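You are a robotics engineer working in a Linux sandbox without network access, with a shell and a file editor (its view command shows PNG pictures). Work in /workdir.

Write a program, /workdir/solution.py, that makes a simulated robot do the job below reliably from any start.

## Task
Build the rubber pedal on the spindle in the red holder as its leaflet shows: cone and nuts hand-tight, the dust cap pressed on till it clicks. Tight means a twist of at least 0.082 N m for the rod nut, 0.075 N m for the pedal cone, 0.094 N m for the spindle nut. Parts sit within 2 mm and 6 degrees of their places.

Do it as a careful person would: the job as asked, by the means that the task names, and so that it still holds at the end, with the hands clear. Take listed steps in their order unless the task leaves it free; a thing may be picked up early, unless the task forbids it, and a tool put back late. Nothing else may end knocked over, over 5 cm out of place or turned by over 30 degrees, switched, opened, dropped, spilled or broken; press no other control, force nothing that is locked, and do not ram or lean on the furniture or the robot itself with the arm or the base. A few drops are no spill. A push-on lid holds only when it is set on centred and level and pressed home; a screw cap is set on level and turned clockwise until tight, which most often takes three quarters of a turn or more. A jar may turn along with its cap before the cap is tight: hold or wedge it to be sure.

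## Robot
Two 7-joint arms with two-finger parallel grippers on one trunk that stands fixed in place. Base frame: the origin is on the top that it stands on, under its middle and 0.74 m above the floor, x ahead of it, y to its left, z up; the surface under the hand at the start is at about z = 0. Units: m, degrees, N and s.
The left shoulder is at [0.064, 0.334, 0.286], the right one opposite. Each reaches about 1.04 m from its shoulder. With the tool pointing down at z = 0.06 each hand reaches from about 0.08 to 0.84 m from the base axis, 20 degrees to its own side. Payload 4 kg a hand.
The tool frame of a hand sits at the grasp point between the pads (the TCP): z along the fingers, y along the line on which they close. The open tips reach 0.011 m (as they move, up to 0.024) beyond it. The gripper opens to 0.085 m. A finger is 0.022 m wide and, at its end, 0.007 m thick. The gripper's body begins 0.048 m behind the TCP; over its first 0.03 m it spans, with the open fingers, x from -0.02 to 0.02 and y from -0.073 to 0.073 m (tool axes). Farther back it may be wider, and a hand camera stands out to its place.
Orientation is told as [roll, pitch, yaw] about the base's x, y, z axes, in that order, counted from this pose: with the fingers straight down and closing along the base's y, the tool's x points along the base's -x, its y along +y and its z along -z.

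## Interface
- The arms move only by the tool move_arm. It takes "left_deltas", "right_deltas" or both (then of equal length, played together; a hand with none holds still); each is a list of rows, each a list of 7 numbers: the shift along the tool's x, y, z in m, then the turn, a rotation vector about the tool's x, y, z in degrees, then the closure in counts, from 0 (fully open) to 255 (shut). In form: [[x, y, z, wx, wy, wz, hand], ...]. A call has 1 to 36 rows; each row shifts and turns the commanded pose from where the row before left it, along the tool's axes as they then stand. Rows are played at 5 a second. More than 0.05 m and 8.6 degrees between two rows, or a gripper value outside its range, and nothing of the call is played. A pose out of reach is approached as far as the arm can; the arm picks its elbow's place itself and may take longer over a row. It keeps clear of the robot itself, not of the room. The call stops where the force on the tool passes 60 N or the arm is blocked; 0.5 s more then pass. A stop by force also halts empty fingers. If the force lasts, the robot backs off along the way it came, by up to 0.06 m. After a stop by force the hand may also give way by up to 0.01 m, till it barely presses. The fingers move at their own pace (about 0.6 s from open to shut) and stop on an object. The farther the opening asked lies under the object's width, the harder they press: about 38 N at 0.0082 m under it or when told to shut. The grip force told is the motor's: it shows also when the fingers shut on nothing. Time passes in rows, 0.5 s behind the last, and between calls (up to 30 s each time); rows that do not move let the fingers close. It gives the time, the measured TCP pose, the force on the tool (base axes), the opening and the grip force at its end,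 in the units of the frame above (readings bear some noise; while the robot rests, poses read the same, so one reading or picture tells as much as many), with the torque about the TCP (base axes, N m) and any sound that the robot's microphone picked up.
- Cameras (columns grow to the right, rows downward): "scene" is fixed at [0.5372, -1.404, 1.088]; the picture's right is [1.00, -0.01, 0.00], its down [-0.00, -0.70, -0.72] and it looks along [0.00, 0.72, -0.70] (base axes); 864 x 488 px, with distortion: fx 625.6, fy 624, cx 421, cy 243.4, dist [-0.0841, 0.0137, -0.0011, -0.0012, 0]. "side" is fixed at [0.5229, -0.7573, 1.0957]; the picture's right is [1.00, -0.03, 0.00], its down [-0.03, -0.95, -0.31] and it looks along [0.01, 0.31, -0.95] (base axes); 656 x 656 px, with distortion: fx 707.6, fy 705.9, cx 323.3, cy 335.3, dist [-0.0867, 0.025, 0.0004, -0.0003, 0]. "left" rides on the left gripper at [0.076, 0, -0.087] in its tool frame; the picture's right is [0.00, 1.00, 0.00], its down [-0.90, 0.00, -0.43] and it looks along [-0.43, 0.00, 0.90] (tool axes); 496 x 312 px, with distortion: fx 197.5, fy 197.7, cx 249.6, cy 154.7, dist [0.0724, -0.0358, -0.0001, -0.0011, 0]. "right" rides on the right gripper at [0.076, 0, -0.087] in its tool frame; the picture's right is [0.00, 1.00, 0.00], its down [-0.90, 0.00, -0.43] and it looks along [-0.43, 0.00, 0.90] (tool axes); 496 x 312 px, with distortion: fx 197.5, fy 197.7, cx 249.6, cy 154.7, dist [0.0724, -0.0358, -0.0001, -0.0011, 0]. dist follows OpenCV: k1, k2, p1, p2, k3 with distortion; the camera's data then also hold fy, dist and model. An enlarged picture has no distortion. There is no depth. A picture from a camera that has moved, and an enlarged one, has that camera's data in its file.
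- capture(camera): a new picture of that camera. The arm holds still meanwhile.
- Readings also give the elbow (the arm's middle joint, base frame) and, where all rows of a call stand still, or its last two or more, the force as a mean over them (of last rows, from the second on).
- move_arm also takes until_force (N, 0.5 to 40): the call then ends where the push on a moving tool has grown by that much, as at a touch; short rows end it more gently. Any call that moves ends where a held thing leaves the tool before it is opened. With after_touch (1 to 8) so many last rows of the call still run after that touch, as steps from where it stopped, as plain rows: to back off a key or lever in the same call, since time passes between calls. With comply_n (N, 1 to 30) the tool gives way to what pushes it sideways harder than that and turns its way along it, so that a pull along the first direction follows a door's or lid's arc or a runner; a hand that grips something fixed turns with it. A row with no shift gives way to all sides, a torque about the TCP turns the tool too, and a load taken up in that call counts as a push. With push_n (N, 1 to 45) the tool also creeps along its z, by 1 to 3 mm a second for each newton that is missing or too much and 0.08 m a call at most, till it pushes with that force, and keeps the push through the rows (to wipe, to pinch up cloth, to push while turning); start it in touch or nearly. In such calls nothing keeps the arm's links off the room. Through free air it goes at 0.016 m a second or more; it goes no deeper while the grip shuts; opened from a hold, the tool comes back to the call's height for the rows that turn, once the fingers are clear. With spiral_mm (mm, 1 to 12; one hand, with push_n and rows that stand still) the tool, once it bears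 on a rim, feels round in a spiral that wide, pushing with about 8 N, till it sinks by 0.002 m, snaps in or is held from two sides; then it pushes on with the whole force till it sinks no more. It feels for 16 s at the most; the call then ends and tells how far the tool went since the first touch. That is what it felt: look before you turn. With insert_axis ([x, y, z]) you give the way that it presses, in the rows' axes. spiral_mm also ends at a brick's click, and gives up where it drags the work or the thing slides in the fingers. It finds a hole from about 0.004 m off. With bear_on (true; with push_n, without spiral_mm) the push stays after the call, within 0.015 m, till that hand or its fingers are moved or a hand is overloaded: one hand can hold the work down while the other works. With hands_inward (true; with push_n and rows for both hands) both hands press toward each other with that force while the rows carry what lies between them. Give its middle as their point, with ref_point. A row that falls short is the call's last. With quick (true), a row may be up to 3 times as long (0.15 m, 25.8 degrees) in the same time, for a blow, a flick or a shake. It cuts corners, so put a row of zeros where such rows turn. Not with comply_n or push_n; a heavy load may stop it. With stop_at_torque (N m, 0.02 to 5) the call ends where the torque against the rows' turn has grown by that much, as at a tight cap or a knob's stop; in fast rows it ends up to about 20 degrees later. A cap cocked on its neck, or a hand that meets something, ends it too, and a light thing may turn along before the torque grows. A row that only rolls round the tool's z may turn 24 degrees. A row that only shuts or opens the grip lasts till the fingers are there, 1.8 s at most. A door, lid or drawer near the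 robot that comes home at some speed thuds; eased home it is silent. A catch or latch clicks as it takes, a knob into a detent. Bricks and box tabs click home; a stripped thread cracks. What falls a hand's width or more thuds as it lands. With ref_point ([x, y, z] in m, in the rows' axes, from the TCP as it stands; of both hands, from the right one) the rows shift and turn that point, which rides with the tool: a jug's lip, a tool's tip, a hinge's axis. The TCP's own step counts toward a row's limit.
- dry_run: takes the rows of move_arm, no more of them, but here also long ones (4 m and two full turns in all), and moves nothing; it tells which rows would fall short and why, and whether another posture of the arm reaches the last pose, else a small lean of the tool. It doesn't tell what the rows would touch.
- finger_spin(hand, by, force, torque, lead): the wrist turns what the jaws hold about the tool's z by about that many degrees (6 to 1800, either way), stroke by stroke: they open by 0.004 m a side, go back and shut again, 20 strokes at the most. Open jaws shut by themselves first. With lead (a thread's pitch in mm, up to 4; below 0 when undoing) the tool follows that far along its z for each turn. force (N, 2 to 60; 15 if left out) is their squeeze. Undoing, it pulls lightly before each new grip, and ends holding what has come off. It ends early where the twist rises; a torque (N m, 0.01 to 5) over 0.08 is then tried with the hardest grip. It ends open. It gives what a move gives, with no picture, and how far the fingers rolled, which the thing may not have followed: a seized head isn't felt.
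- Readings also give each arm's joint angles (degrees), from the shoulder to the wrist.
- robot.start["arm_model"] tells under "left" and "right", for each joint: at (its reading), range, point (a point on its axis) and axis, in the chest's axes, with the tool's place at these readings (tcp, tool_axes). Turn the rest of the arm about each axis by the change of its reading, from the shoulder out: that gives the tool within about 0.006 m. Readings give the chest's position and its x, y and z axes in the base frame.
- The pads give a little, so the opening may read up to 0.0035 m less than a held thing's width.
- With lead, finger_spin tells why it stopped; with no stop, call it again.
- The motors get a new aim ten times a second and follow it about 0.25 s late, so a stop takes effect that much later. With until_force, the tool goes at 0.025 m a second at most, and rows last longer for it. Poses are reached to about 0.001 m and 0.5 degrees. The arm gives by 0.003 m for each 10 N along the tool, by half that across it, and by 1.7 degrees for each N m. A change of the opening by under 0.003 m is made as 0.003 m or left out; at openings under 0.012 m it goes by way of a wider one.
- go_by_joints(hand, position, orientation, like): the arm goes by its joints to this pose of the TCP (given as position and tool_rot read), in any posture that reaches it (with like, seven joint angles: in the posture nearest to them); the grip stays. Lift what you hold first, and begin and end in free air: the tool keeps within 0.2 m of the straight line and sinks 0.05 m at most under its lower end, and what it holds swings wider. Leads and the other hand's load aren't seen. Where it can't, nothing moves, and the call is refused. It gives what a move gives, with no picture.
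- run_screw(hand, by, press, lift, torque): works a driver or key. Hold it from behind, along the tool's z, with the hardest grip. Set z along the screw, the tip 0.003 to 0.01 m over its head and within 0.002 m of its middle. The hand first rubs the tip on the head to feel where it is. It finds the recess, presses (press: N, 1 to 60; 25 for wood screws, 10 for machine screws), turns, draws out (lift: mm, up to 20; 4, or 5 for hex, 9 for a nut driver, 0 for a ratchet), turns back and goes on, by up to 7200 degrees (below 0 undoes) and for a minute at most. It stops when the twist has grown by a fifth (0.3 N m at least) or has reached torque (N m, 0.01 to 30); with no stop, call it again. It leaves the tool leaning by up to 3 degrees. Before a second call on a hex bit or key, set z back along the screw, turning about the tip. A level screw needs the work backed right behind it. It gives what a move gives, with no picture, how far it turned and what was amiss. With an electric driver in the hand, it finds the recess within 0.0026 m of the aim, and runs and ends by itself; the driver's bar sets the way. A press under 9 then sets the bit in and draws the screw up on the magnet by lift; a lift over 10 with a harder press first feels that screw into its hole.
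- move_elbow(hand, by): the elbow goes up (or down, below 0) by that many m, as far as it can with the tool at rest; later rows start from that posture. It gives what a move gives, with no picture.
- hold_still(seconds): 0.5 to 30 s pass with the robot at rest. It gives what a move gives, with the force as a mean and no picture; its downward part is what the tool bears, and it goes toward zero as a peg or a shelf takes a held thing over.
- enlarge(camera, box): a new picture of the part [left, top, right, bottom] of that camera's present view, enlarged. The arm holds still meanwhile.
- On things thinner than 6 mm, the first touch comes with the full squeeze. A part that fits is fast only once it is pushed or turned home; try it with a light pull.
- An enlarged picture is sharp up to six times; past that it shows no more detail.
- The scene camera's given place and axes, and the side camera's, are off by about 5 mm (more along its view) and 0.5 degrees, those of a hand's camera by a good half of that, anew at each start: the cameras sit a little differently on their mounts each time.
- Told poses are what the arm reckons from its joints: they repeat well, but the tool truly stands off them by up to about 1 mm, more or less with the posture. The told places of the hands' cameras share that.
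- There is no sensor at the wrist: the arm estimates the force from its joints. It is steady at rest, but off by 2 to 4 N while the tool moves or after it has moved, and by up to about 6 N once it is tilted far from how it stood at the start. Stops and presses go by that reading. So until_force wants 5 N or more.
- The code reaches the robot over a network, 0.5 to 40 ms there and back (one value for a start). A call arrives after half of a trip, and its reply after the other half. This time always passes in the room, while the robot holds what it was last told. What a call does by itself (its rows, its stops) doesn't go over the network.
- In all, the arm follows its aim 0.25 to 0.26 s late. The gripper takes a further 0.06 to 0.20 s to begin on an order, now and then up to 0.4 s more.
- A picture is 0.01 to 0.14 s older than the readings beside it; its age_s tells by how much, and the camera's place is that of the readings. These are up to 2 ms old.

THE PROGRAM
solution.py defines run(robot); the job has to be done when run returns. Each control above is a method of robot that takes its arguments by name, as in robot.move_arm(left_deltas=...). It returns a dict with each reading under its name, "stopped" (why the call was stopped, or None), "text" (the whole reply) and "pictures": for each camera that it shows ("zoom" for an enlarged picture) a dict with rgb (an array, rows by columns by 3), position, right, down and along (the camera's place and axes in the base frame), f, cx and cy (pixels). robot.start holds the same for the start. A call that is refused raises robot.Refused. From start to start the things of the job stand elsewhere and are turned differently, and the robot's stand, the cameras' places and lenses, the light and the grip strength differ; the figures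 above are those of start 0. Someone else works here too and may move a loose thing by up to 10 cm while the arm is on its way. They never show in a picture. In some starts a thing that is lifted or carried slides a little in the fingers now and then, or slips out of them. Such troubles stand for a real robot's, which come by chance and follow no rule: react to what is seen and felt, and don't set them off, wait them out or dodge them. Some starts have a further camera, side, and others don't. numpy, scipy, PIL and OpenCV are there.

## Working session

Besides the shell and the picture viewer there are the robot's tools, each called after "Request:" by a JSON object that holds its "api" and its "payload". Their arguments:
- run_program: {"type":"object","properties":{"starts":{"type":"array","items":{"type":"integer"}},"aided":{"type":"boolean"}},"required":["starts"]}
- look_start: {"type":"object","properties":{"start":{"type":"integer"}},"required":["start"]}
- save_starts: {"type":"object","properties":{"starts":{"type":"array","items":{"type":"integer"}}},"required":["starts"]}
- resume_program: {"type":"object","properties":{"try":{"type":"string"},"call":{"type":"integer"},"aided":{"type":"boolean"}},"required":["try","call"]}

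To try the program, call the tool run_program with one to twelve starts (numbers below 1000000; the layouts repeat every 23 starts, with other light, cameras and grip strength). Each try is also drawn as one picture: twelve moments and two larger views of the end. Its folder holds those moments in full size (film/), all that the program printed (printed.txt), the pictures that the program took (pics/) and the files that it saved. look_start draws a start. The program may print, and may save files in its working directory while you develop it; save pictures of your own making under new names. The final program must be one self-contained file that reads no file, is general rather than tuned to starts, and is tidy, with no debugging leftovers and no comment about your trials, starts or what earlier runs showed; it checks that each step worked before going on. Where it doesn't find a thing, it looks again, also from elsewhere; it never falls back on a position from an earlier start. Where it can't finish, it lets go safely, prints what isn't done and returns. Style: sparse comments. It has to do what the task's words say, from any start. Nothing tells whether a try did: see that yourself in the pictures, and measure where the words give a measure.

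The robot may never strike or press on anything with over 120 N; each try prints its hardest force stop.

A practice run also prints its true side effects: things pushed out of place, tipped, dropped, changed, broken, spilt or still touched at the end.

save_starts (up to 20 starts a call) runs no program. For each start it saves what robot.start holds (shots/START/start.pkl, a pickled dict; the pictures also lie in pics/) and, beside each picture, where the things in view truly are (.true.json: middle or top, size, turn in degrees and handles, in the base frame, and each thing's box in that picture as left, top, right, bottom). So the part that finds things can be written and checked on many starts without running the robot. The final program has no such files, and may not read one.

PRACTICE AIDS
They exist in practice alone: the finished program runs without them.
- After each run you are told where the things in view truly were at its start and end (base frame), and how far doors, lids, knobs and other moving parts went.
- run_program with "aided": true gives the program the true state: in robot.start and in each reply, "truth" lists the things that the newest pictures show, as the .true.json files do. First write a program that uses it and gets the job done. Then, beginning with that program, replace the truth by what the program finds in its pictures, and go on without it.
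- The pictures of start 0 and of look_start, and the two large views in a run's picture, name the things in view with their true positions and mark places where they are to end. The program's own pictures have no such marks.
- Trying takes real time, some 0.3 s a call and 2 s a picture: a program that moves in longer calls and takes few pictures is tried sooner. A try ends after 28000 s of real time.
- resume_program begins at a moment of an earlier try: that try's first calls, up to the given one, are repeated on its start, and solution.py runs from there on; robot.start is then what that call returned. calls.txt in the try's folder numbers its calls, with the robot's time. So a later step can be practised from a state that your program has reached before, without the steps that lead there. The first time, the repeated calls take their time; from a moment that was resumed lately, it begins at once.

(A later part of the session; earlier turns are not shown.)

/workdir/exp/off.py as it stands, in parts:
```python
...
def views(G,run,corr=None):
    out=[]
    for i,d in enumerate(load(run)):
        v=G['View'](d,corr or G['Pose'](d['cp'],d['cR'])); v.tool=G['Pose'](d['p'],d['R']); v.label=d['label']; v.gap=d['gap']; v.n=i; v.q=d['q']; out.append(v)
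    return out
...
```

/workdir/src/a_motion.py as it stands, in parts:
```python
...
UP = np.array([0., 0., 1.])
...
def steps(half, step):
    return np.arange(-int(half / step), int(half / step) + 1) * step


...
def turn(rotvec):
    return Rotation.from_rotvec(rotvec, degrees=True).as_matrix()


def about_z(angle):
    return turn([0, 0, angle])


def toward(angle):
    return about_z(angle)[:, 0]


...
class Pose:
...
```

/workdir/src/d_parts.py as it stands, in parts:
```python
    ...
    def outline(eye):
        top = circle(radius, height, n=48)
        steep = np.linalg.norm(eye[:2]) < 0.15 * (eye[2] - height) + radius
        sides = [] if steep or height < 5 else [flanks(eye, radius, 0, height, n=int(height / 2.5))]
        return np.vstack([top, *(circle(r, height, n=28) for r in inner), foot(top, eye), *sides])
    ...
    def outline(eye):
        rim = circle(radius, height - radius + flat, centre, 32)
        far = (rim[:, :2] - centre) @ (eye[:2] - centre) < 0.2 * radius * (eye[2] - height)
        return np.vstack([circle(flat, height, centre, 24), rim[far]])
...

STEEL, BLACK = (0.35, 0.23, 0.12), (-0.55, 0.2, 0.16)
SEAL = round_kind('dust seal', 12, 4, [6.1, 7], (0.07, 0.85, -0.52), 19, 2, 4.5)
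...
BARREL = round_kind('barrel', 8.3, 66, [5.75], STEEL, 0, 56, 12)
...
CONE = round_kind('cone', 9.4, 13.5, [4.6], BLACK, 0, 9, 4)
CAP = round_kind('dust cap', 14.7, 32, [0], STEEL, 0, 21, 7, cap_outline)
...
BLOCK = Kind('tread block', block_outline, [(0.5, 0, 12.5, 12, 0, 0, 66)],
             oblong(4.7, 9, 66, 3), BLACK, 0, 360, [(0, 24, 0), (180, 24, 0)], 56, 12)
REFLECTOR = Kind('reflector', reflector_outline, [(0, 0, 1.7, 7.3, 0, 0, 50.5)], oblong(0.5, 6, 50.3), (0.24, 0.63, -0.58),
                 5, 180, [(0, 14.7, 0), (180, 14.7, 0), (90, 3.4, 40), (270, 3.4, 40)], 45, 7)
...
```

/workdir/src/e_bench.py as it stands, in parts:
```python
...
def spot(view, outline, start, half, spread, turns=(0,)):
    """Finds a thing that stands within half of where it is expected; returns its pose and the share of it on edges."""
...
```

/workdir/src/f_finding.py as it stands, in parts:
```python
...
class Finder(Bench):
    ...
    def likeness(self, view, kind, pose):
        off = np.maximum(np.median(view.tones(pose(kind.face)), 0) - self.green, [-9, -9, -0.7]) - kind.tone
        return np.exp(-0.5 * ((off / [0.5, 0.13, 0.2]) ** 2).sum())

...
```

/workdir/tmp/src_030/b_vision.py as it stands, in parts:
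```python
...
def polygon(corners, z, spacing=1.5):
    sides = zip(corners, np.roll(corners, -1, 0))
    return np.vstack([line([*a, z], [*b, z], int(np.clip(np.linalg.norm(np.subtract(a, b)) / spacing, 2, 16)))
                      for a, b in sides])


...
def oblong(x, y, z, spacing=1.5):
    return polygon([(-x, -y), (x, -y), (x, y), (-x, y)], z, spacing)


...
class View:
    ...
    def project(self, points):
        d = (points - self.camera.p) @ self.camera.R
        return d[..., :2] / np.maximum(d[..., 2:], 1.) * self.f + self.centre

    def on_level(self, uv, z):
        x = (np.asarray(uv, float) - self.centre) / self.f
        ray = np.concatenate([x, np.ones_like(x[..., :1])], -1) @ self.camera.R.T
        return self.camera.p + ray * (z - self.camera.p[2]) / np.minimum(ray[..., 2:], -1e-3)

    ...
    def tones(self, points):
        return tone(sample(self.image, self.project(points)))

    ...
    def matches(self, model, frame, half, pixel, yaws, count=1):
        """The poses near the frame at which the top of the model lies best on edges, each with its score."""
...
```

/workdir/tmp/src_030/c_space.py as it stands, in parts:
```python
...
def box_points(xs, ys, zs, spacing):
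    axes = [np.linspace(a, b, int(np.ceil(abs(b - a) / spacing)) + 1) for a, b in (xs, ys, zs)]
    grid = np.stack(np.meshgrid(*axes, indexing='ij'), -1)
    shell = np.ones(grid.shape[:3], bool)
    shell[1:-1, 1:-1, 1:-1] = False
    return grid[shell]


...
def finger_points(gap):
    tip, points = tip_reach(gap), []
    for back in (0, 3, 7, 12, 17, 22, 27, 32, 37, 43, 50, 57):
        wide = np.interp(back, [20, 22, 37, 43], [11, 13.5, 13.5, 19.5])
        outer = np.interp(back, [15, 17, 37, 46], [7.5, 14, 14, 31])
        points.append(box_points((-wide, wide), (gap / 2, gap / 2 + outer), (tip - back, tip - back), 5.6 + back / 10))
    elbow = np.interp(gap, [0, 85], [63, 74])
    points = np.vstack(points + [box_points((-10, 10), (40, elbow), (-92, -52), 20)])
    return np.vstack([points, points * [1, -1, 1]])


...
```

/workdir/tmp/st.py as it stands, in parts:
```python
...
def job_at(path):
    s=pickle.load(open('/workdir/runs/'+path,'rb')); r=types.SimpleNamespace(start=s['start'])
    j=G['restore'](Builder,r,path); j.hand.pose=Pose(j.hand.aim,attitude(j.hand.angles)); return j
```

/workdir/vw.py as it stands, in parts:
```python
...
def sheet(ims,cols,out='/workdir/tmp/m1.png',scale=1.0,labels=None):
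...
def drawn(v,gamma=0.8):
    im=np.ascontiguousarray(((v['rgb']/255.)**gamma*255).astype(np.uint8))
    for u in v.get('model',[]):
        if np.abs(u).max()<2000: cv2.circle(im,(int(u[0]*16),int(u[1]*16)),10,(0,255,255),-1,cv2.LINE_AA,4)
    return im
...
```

View /workdir/tmp/m1.png

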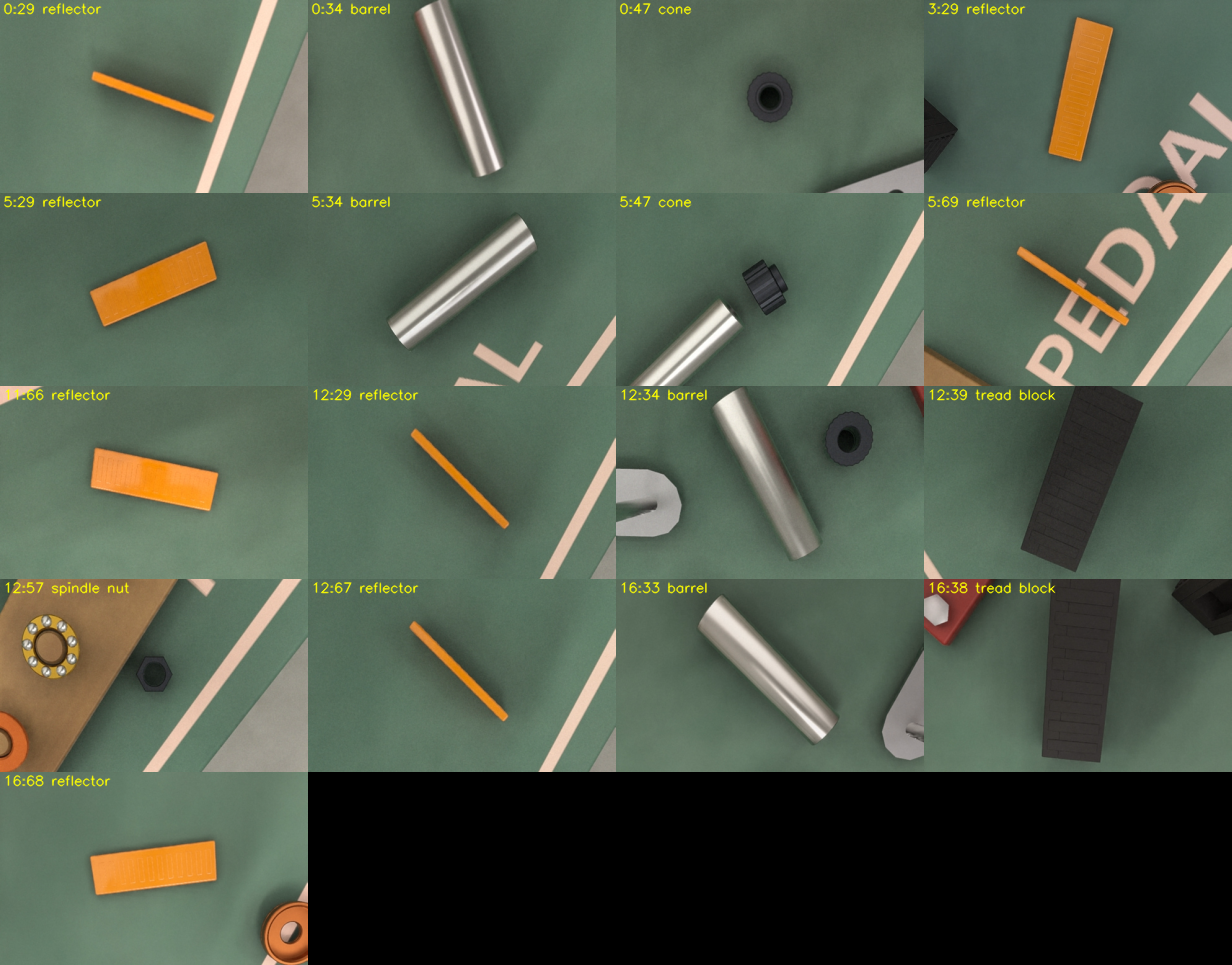

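View /workdir/tmp/m2.png

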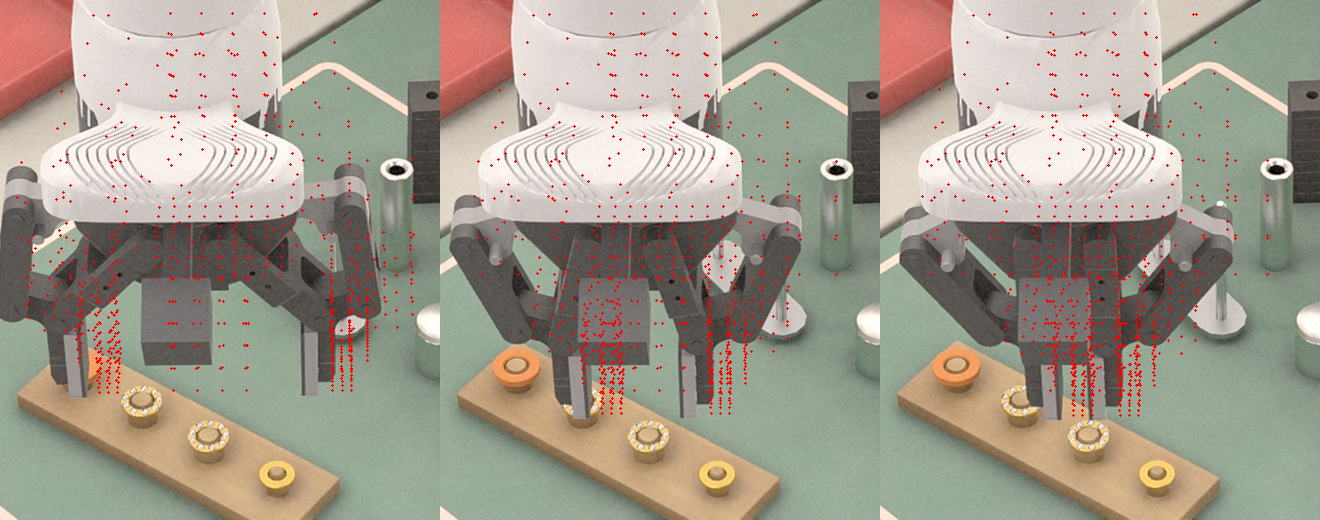

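```bash
cd /workdir; cat > tmp/e1.py <<'EOF'
from tmp.sub import sub
A,C,D,E,F,Gf,H=['src/'+n for n in 'a_motion.py c_space.py d_parts.py e_bench.py f_finding.py g_handling.py h_building.py'.split()]
sub(C,"""    elbow = np.interp(gap, [0, 85], [63, 74])
    points = np.vstack(points + [box_points((-10, 10), (40, elbow), (-92, -52), 20)])
""","""    for z in (-92, -76, -59, -42):
        outer = np.interp(z, [-76, tip - 48], [np.interp(gap, [0, 85], [63, 74]), gap / 2 + 31])
        points.append(box_points((-12, 12), (outer - 24, outer), (z, z), 24))
    points = np.vstack(points)
""")
sub(D,'''STEEL, BLACK =''','''class Fallen(Kind):
    """How a part looks on its side, with its middle over the origin and its axis along x.

    ways: the poses that the part itself may have then, by the end that is its top and the heading that points down.
    """

    def __init__(self, kind, width, thick, rim, tone, downs=(0,), corners=None):
        x, y = kind.height / 2, width / 2
        edges = polygon(corners, rim) if corners else oblong(x, y, rim)
        super().__init__(kind.name, lambda eye: edges, [(0, 0, x, y, 0, 0, thick)], oblong(x / 2, y / 2, thick, 3), tone,
                         0, 360 if corners else 180, [(0, width, 0)], thick / 2, 6)
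        self.kind = kind
        self.ways = [Pose(thick / 2 * UP - x * toward(end), about_z(end) @ turn([0, 90, 0]) @ about_z(-down))
                     for end in range(0, 360, self.period) for down in downs]


STEEL, BLACK =''')
sub(D,'''KIT = {''','''ORANGE = (0.1, 0.8, -0.7)
FALLEN = [Fallen(BARREL, 16.6, 16.6, 8.3, STEEL), Fallen(CAP, 29.4, 29.4, 14.7, STEEL),
          Fallen(BLOCK, 24.5, 24.5, 24.5, BLACK, (0, 90, 180, 270)),
          Fallen(REFLECTOR, 14.7, 3.4, 3.4, ORANGE), Fallen(REFLECTOR, 3.4, 14.6, 14.6, ORANGE, (90,)),
          Fallen(CONE, 18.8, 18.8, 9.4, BLACK, corners=[(-6.7, -6.2), (-3.5, -6.2), (-3.5, -9.4), (6.7, -9.4),
                                                       (6.7, 9.4), (-3.5, 9.4), (-3.5, 6.2), (-6.7, 6.2)])]
KIT = {''')
EOF
./py tmp/e1.py; cat > tmp/t48.py <<'EOF'
from tmp.st import *
FALLEN=G['FALLEN']; ims=[];lab=[]
for s in (0,3,5,11,12,16):
    j=job_at(f'031_start{s}/state_0.pkl'); V=views(G,f'031_start{s}')
    for i,v in enumerate(V):
        if v.label.startswith('lying'):
            best=None
            for sh in FALLEN:
                if sh.name!=v.label[6:]: continue
                c=v.on_level(v.size/2,j.holder.p[2]+5)*[1,1,0]+j.holder.p[2]*UP
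                p,sc=v.matches(sh.outline(0),Pose(c),(15,15),0.5,np.arange(0,sh.period,2))[0]
                p,share=spot(v,sh.outline,p,3,[1,1,0.3,0,0,3])
                if not best or share>best[0]: best=(share,sh,p)
            if best:
                share,sh,p=best; print(s,i,sh.name,sh.height,'share %.2f'%share,'tone',np.median(v.tones(p(sh.face)),0)-j.green,'like %.2f'%j.likeness(v,sh,p))
                ims.append(drawn(dict(rgb=v.rgb,model=v.project(p(sh.outline(0)[:,:3])))))
sheet([ims[k] for k in (0,1,2,4,6,11)],3,scale=0.8)
EOF
./py tmp/t48.py
```

```text
0 29 reflector 14.6 share 0.94 tone [-0.05  0.7  -1.39] like 0.73Traceback (most recent call last):
  File "/workdir/tmp/t48.py", line 16, in <module>
    ims.append(drawn(dict(rgb=v.rgb,model=v.project(p(sh.outline(0)[:,:3])))))
               ^^^^^
NameError: name 'drawn' is not defined. Did you mean: 'draw'?
```

View /workdir/tmp/m1.png

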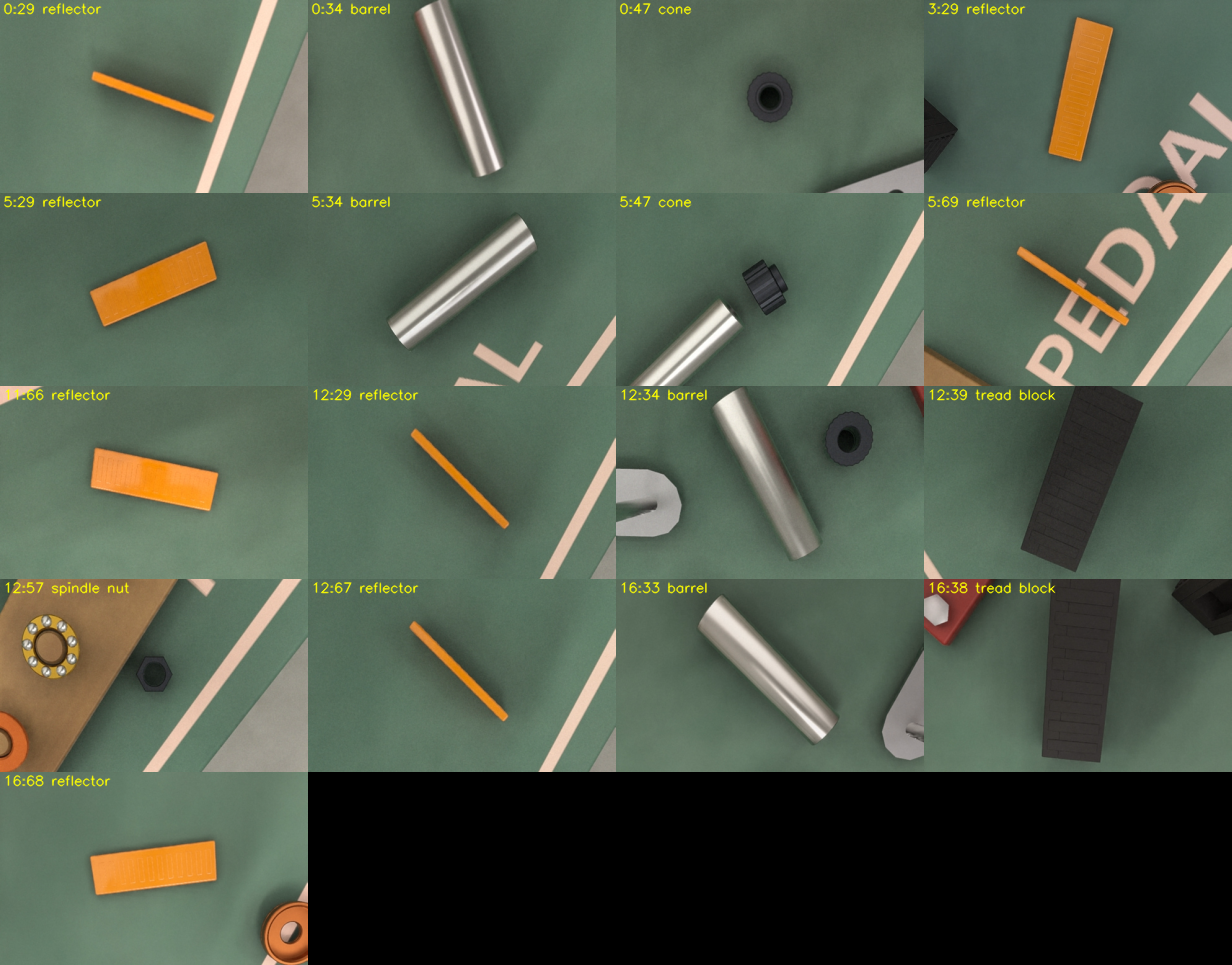

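```bash
cd /workdir; sed -i '1a from vw import drawn' tmp/t48.py; sed -i 's/,3,scale=0.8)/,3,scale=0.6)/' tmp/t48.py; ./py tmp/t48.py
```

```text
0 29 reflector 14.6 share 0.94 tone [-0.05  0.7  -1.39] like 0.73
0 34 barrel 16.6 share 0.13 tone [-0.27  0.04  0.01] like 0.14
0 47 cone 18.8 share 0.42 tone [-0.64  0.18  0.19] like 0.96
3 29 reflector 3.4 share 0.82 tone [-0.2   0.72 -1.4 ] like 0.69
5 29 reflector 3.4 share 0.82 tone [-0.17  0.74 -1.56] like 0.78
5 34 barrel 16.6 share 0.57 tone [0.73 0.23 0.13] like 0.75
5 47 cone 18.8 share 0.90 tone [-0.78  0.18  0.21] like 0.86
5 69 reflector 14.6 share 0.89 tone [-0.03  0.72 -1.32] like 0.80
11 66 reflector 3.4 share 0.82 tone [-0.05  0.7  -1.35] like 0.70
12 29 reflector 14.6 share 0.94 tone [-0.11  0.72 -1.5 ] like 0.75
12 34 barrel 16.6 share 0.46 tone [0.24 0.24 0.1 ] like 0.96
12 39 tread block 24.5 share 0.61 tone [-0.78  0.25  0.13] like 0.82
12 67 reflector 14.6 share 0.94 tone [-0.    0.71 -1.34] like 0.77
16 33 barrel 16.6 share 0.31 tone [0.22 0.23 0.09] like 0.96
16 38 tread block 24.5 share 0.50 tone [-0.76  0.25  0.11] like 0.83
16 68 reflector 3.4 share 0.82 tone [ 0.08  0.67 -1.06] like 0.61
```

```bash
cd /workdir; sed -i 's/(15,15),0.5/(30,30),0.5/; s/for k in (0,1,2,4,6,11)\],3,scale=0.6/for k in (1,5,10,14,6,11)],3,scale=0.85/' tmp/t48.py; ./py tmp/t48.py | grep "barrel\|block"
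```

```text
0 34 barrel 16.6 share 0.13 tone [-0.27  0.04  0.01] like 0.14
5 34 barrel 16.6 share 0.57 tone [0.73 0.23 0.13] like 0.75
12 34 barrel 16.6 share 0.46 tone [0.24 0.24 0.1 ] like 0.96
12 39 tread block 24.5 share 0.61 tone [-0.78  0.25  0.13] like 0.82
16 33 barrel 16.6 share 0.31 tone [0.22 0.23 0.09] like 0.96
16 38 tread block 24.5 share 0.50 tone [-0.76  0.25  0.11] like 0.83
```

View /workdir/tmp/m1.png

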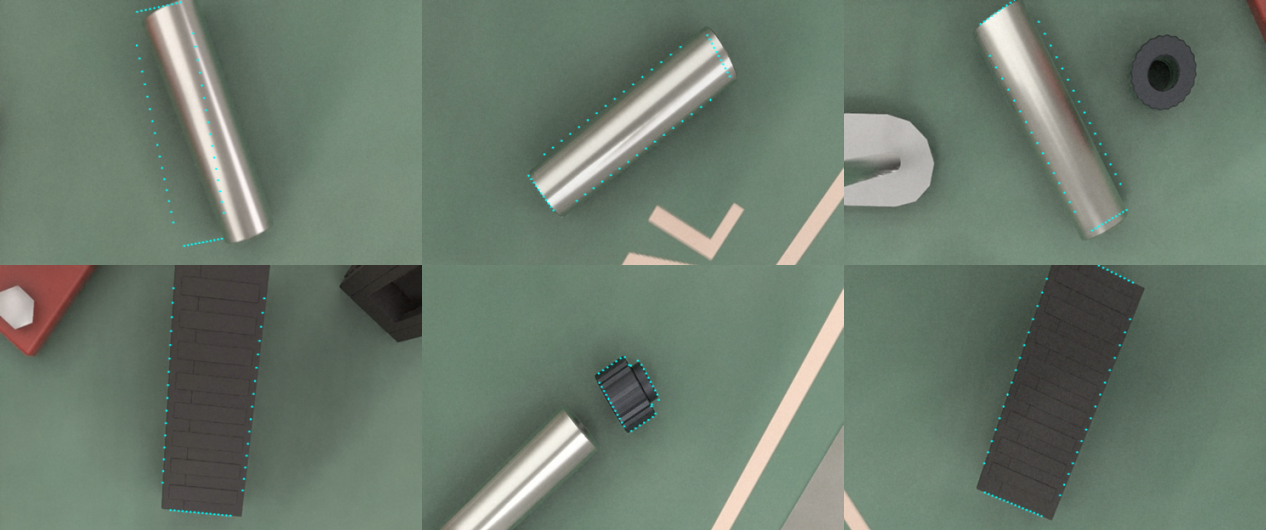

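```bash
cd /workdir; cat > tmp/t49.py <<'EOF'
from tmp.st import *
data=[]
for s,i in ((0,34),(5,34),(12,34),(16,33)):
    j=job_at(f'031_start{s}/state_0.pkl'); data.append((j,views(G,f'031_start{s}')[i]))
for w,z in ((5.5,15),(6,15),(6.5,15),(7,15),(7.5,15),(6.5,13),(6.5,16.5)):
    m=oblong(33,w,z); out=[]
    for j,v in data:
        c=v.on_level(v.size/2,j.holder.p[2]+5)*[1,1,0]+j.holder.p[2]*UP
        p,sc=v.matches(m,Pose(c),(30,30),1.,np.arange(0,180,3))[0]
        p,share=spot(v,lambda e:m,p,8,[1,1,0.3,0,0,3],steps(6,6)); out.append(f'{sc:.2f}/{share:.2f} {p.p[:2].round(1)}')
    print(w,z,out)
EOF
./py tmp/t49.py
```

```text
5.5 15 ['0.89/0.46 [ 647.1 -518.6]', '0.91/0.85 [ 597.4 -469.1]', '0.92/0.59 [ 570.8 -232.4]', '0.92/0.57 [ 535.7 -169.1]']
6 15 ['0.86/0.71 [ 647.2 -519. ]', '0.90/0.71 [ 597.7 -469. ]', '0.88/0.81 [ 570.6 -232.1]', '0.91/0.77 [ 534.1 -168.5]']
6.5 15 ['0.85/0.54 [ 647.2 -518.5]', '0.90/0.52 [ 595.8 -469.7]', '0.88/0.81 [ 570.4 -231.8]', '0.91/0.60 [ 534.7 -168.8]']
7 15 ['0.81/0.56 [ 647.1 -518. ]', '0.84/0.80 [ 596.3 -469.5]', '0.86/0.64 [ 570.5 -231.9]', '0.87/0.72 [ 535.4 -169.1]']
7.5 15 ['0.80/0.58 [ 647.1 -517.5]', '0.83/0.67 [ 595.9 -469.7]', '0.82/0.77 [ 570.8 -232.3]', '0.86/0.75 [ 535.4 -169.1]']
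6.5 13 ['0.81/0.48 [ 646.9 -518.6]', '0.86/0.44 [ 595.1 -470.2]', '0.84/0.69 [ 570.6 -231.6]', '0.88/0.54 [ 534.6 -168.5]']
6.5 16.5 ['0.87/0.46 [ 647.  -518.5]', '0.92/0.48 [ 595.8 -469.5]', '0.89/0.56 [ 570.2 -231.9]', '0.93/0.52 [ 534.2 -168.9]']
```

```bash
cd /workdir && ls && wc -l src/*.py && cat dv.sh && cat exp/dev.py && cat exp/full.py
```

```text
__pycache__
dv.sh
exp
lg.sh
mk.sh
mont.py
pics
py
runs
shots
solution.py
src
start0
tmp
vw.py
  223 src/a_motion.py
  228 src/b_vision.py
  107 src/c_space.py
  182 src/d_parts.py
  159 src/e_bench.py
  134 src/f_finding.py
  272 src/g_handling.py
  265 src/h_building.py
   12 src/i_run.py
 1582 total
#!/bin/bash
cat src/*.py exp/dev.py exp/$1.py > /workdir/solution.py; python3 -m py_compile solution.py


import pickle, time, sys, os
np.set_printoptions(suppress=True,precision=2,linewidth=200)
VIEWS=[]; SHOWN=[]; LABEL=['']; CALLS=[0]; ROBOT=[None]
def _recorded(f):
    def g(self,*a,**k):
        v=f(self,*a,**k); v.label=LABEL[0]; v.gap=self.hand.gap; v.q=self.hand.joints
        VIEWS.append(dict(jpg=cv2.imencode('.jpg',v.rgb,[1,97,cv2.IMWRITE_JPEG_SAMPLING_FACTOR,cv2.IMWRITE_JPEG_SAMPLING_FACTOR_444])[1],f=v.f,cx=v.centre[0],cy=v.centre[1],position=v.told.p/1000,right=v.told.R[:,0],down=v.told.R[:,1],along=v.told.R[:,2],label=v.label,gap=v.gap,q=v.q,p=self.hand.pose.p,R=self.hand.pose.R,cp=self.correction.p,cR=self.correction.R))
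        v.n=len(VIEWS)-1; VIEWS[-1]['truth']=getattr(self.hand.robot,'seen',None) if 'seen' in self.hand.robot.__dict__ else None; VIEWS[-1]['call']=CALLS[0]
        return v
    return g
Camera.look=_recorded(Camera.look); Camera.panorama=_recorded(Camera.panorama)
LOG=open('log.txt','w')
def log(*a,show=None,loud=False,scene=None,step=None):
    if step: world(step); save(step,step.done); LABEL[0]=f'{a[1]} {a[2]}'
    t=' '.join(f'{x:.2f}' if isinstance(x,(float,np.floating)) else str(x) for x in a)
    if show:
        v,o,p=show; VIEWS[v.n]['label']+=' '+str(a[0]); VIEWS[v.n]['pose']=(p.p,p.R); t+=f' #{v.n}'
        VIEWS[v.n]['model']=v.project(placed(o(p.inverse()(v.camera.p)),p)[:,:3])
    LOG.write(f'[{CALLS[0]}] {t}\n'); LOG.flush()
    if loud: print(t)
    if scene: world(scene,f'{scene.done}_{CALLS[0]}')
def dump(**k):
    pickle.dump(VIEWS,open('views.pkl','wb')); pickle.dump(k,open('extra.pkl','wb'))
class Counted:
    def __init__(s,r): s.r=r; s.start=r.start; s.Refused=r.Refused; s.truth={}; s.last=None; ROBOT[0]=s
    def __getattr__(s,n):
        f=getattr(s.r,n)
        def g(**k):
            CALLS[0]+=1; o=f(**k); s.last=o if 'time_s' in o else s.last
            if o.get('heard'): log('HEARD',o['heard'])
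            if o.get('stopped') and n!='finger_spin' and 'push on the tool' not in o['stopped']: log('STOPPED',n,o['stopped'])
            if 'truth' in o and n=='enlarge':
                for t in o['truth']: s.truth.setdefault(t['name'],[]).append((CALLS[0],t['centre'],t['yaw'],t['tilt']))
                if VIEWS is not None: s.seen=o['truth']
            return o
        return g
KINDS={k.name:k for k in list(globals().values()) if isinstance(k,Kind)}
def pk(p): return None if p is None else (p.p,p.R)
def save(job,name):
    pickle.dump(dict(calls=CALLS[0],corr=pk(job.camera.correction),holder=pk(job.holder),scenery=job.scenery,told=pk(job.camera.told),parts=[(p.kind.name,pk(p.pose),p.fitted,p.support) for p in job.parts],green=job.green,
      held=job.parts.index(job.held) if job.held else None,grip=pk(job.grip),width=getattr(job,'width',0),aim=job.hand.aim,angles=job.hand.angles,count=job.hand.count,
      start={k:v for k,v in job.robot.start.items()}),open(f'state_{name}.pkl','wb'))
    log('SAVED',name,'call',CALLS[0])
def restore(cls,robot,path):
    s=pickle.load(open('/workdir/runs/'+path,'rb')); now=robot.start; robot.start=s['start']; job=cls(robot); CALLS[0]=s['calls']
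    job.hand.read(now if 'right_position' in now else robot.hold_still(seconds=0.5)); job.hand.aim,job.hand.angles,job.hand.count=s['aim'],s['angles'],s['count']
    job.camera.correction=Pose(*s['corr']); job.holder=Pose(*s['holder']); job.scenery=s['scenery']; job.width=s['width']
    job.green=s['green']
    job.parts=[]
    if 'told' in s: job.camera.told=Pose(*s['told'])
    for n,p,f,sup in s['parts']:
        q=Part(KINDS[n]); q.lay(Pose(*p)); q.fitted=f; q.support=sup; q.seat=q.pose if f else None; job.parts.append(q)
    job.done=sum(q.fitted for q in job.parts)
    if s['held'] is not None: job.held=job.parts[s['held']]; job.grip=Pose(*s['grip'])
    return job
TRUE={'dust seal':SEAL,'pedal ball race':RACE,'inner plate':INNER_PLATE,'pedal barrel':BARREL,'tread block':BLOCK,'pedal reflector':REFLECTOR,'outer plate':OUTER_PLATE,'race cup':CUP,'brass washer':WASHER,'rod nut':ROD_NUT,'pedal cone':CONE,'spindle nut':SPINDLE_NUT}
def from_truth(job):
    for t in job.robot.start['truth']:
        k=TRUE.get(t['name'])
        if k: job.parts.append(Part(k,Pose([1000*t['centre'][0],1000*t['centre'][1],k.rest],about_z(t['yaw']))))
def snap(job,name,cam='scene',half=110,z=80):
    c=job.robot.start['pictures'][cam]; d=np.c_[c['right'],c['down'],c['along']].T@(job.holder.p+[0,0,z]-1000*np.array(c['position']))
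    u=d[:2]/d[2]*c['f']+[c['cx'],c['cy']]; h=half/d[2]*c['f']
    o=job.robot.enlarge(camera=cam,box=[float(x) for x in (u[0]-h,u[1]-h,u[0]+h,u[1]+h)])
    cv2.imwrite(f'snap_{name}.png',o['pictures']['zoom']['rgb'][...,::-1])
    for t in o.get('truth',[]):
        q=job.holder.inverse()(1000*np.array(t['centre']))
        if np.linalg.norm(q[:2])<50 and (q[2]>100 or "all" in name): log('  true',t['name'],q.round(1),t['foot_top_z'],'yaw',wrap(t['yaw']-job.holder.yaw),'tilt',t['tilt'])
def brief(o): return ' | '.join(l for l in o['text'].splitlines() if not l.startswith(('left_','chest','right_joint','right_elbow','right_pos','right_tool','right_ft','truth')))
TRUE['pedal dust cap']=CAP
def true_offset(job,pose):
    k=job.held.kind; mid=pose([0,0,k.height/2 if k is not INNER_PLATE else 39.3])
    c=[t for t in job.robot.__dict__.get('seen',[]) if TRUE.get(t['name']) is k]
    if not c: return None
    t=min(c,key=lambda t:np.linalg.norm(1000*np.array(t['centre'])-mid))
    return f"{job.hand.pose.R.T@(1000*np.array(t['centre'])-mid)} tilt {t['tilt']} dyaw {wrap(t['yaw']-pose.yaw,k.period or 1):.1f}"
WORLD={}
def world(job,name=None):
    if 'truth' not in job.robot.start: return
    c=job.robot.start['pictures']['scene']; d=np.c_[c['right'],c['down'],c['along']].T@(vec(640,-380,0)-1000*np.array(c['position']))
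    u=d[:2]/d[2]*c['f']+[c['cx'],c['cy']]; h=430/d[2]*c['f']
    o=job.robot.r.enlarge(camera='scene',box=[float(x) for x in np.clip((u[0]-h,u[1]-h*.7,u[0]+h,u[1]+h*.6),0,list(c['rgb'].shape[1::-1])*2)]); CALLS[0]+=1
    if name: cv2.imwrite(f'snap_{name}.png',o['pictures']['zoom']['rgb'][...,::-1])
    if not WORLD:
        for t in job.robot.start['truth']: WORLD.setdefault(t['name'],[]).append(1000*np.array(t['centre']))
    for t in o.get('truth',[]):
        p=1000*np.array(t['centre']); old=WORLD.setdefault(t['name'],[])
        if min([np.linalg.norm(p-q) for q in old],default=9)>2:
            old.append(p); log('  WORLD',t['name'],p.round(1),'holder',job.holder.inverse()(p).round(1),'yaw',t['yaw'],'tilt',t['tilt'])
RESUME=None; UNTIL=17
def run(robot):
    import traceback
    robot=Counted(robot); job=restore(Builder,robot,RESUME) if RESUME else Builder(robot)
    try:
        try:
            if not RESUME: LABEL[0]='pano'; job.prepare(); log('cal',job.camera.correction.p,job.holder.p,job.holder.yaw)
            every=job.steps; job.steps=lambda:every()[:UNTIL]
            job.build(); print('ALL DONE')
        except (Trouble,robot.Refused) as e: log('GAVE UP',job.done,e,loud=True)
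        job.withdraw(); world(job); save(job,'end')
    except Exception as e: log('CRASH',traceback.format_exc()); print('CRASH',repr(e)[:100])
    finally: dump(truth=robot.truth,holder=pk(job.holder))
```

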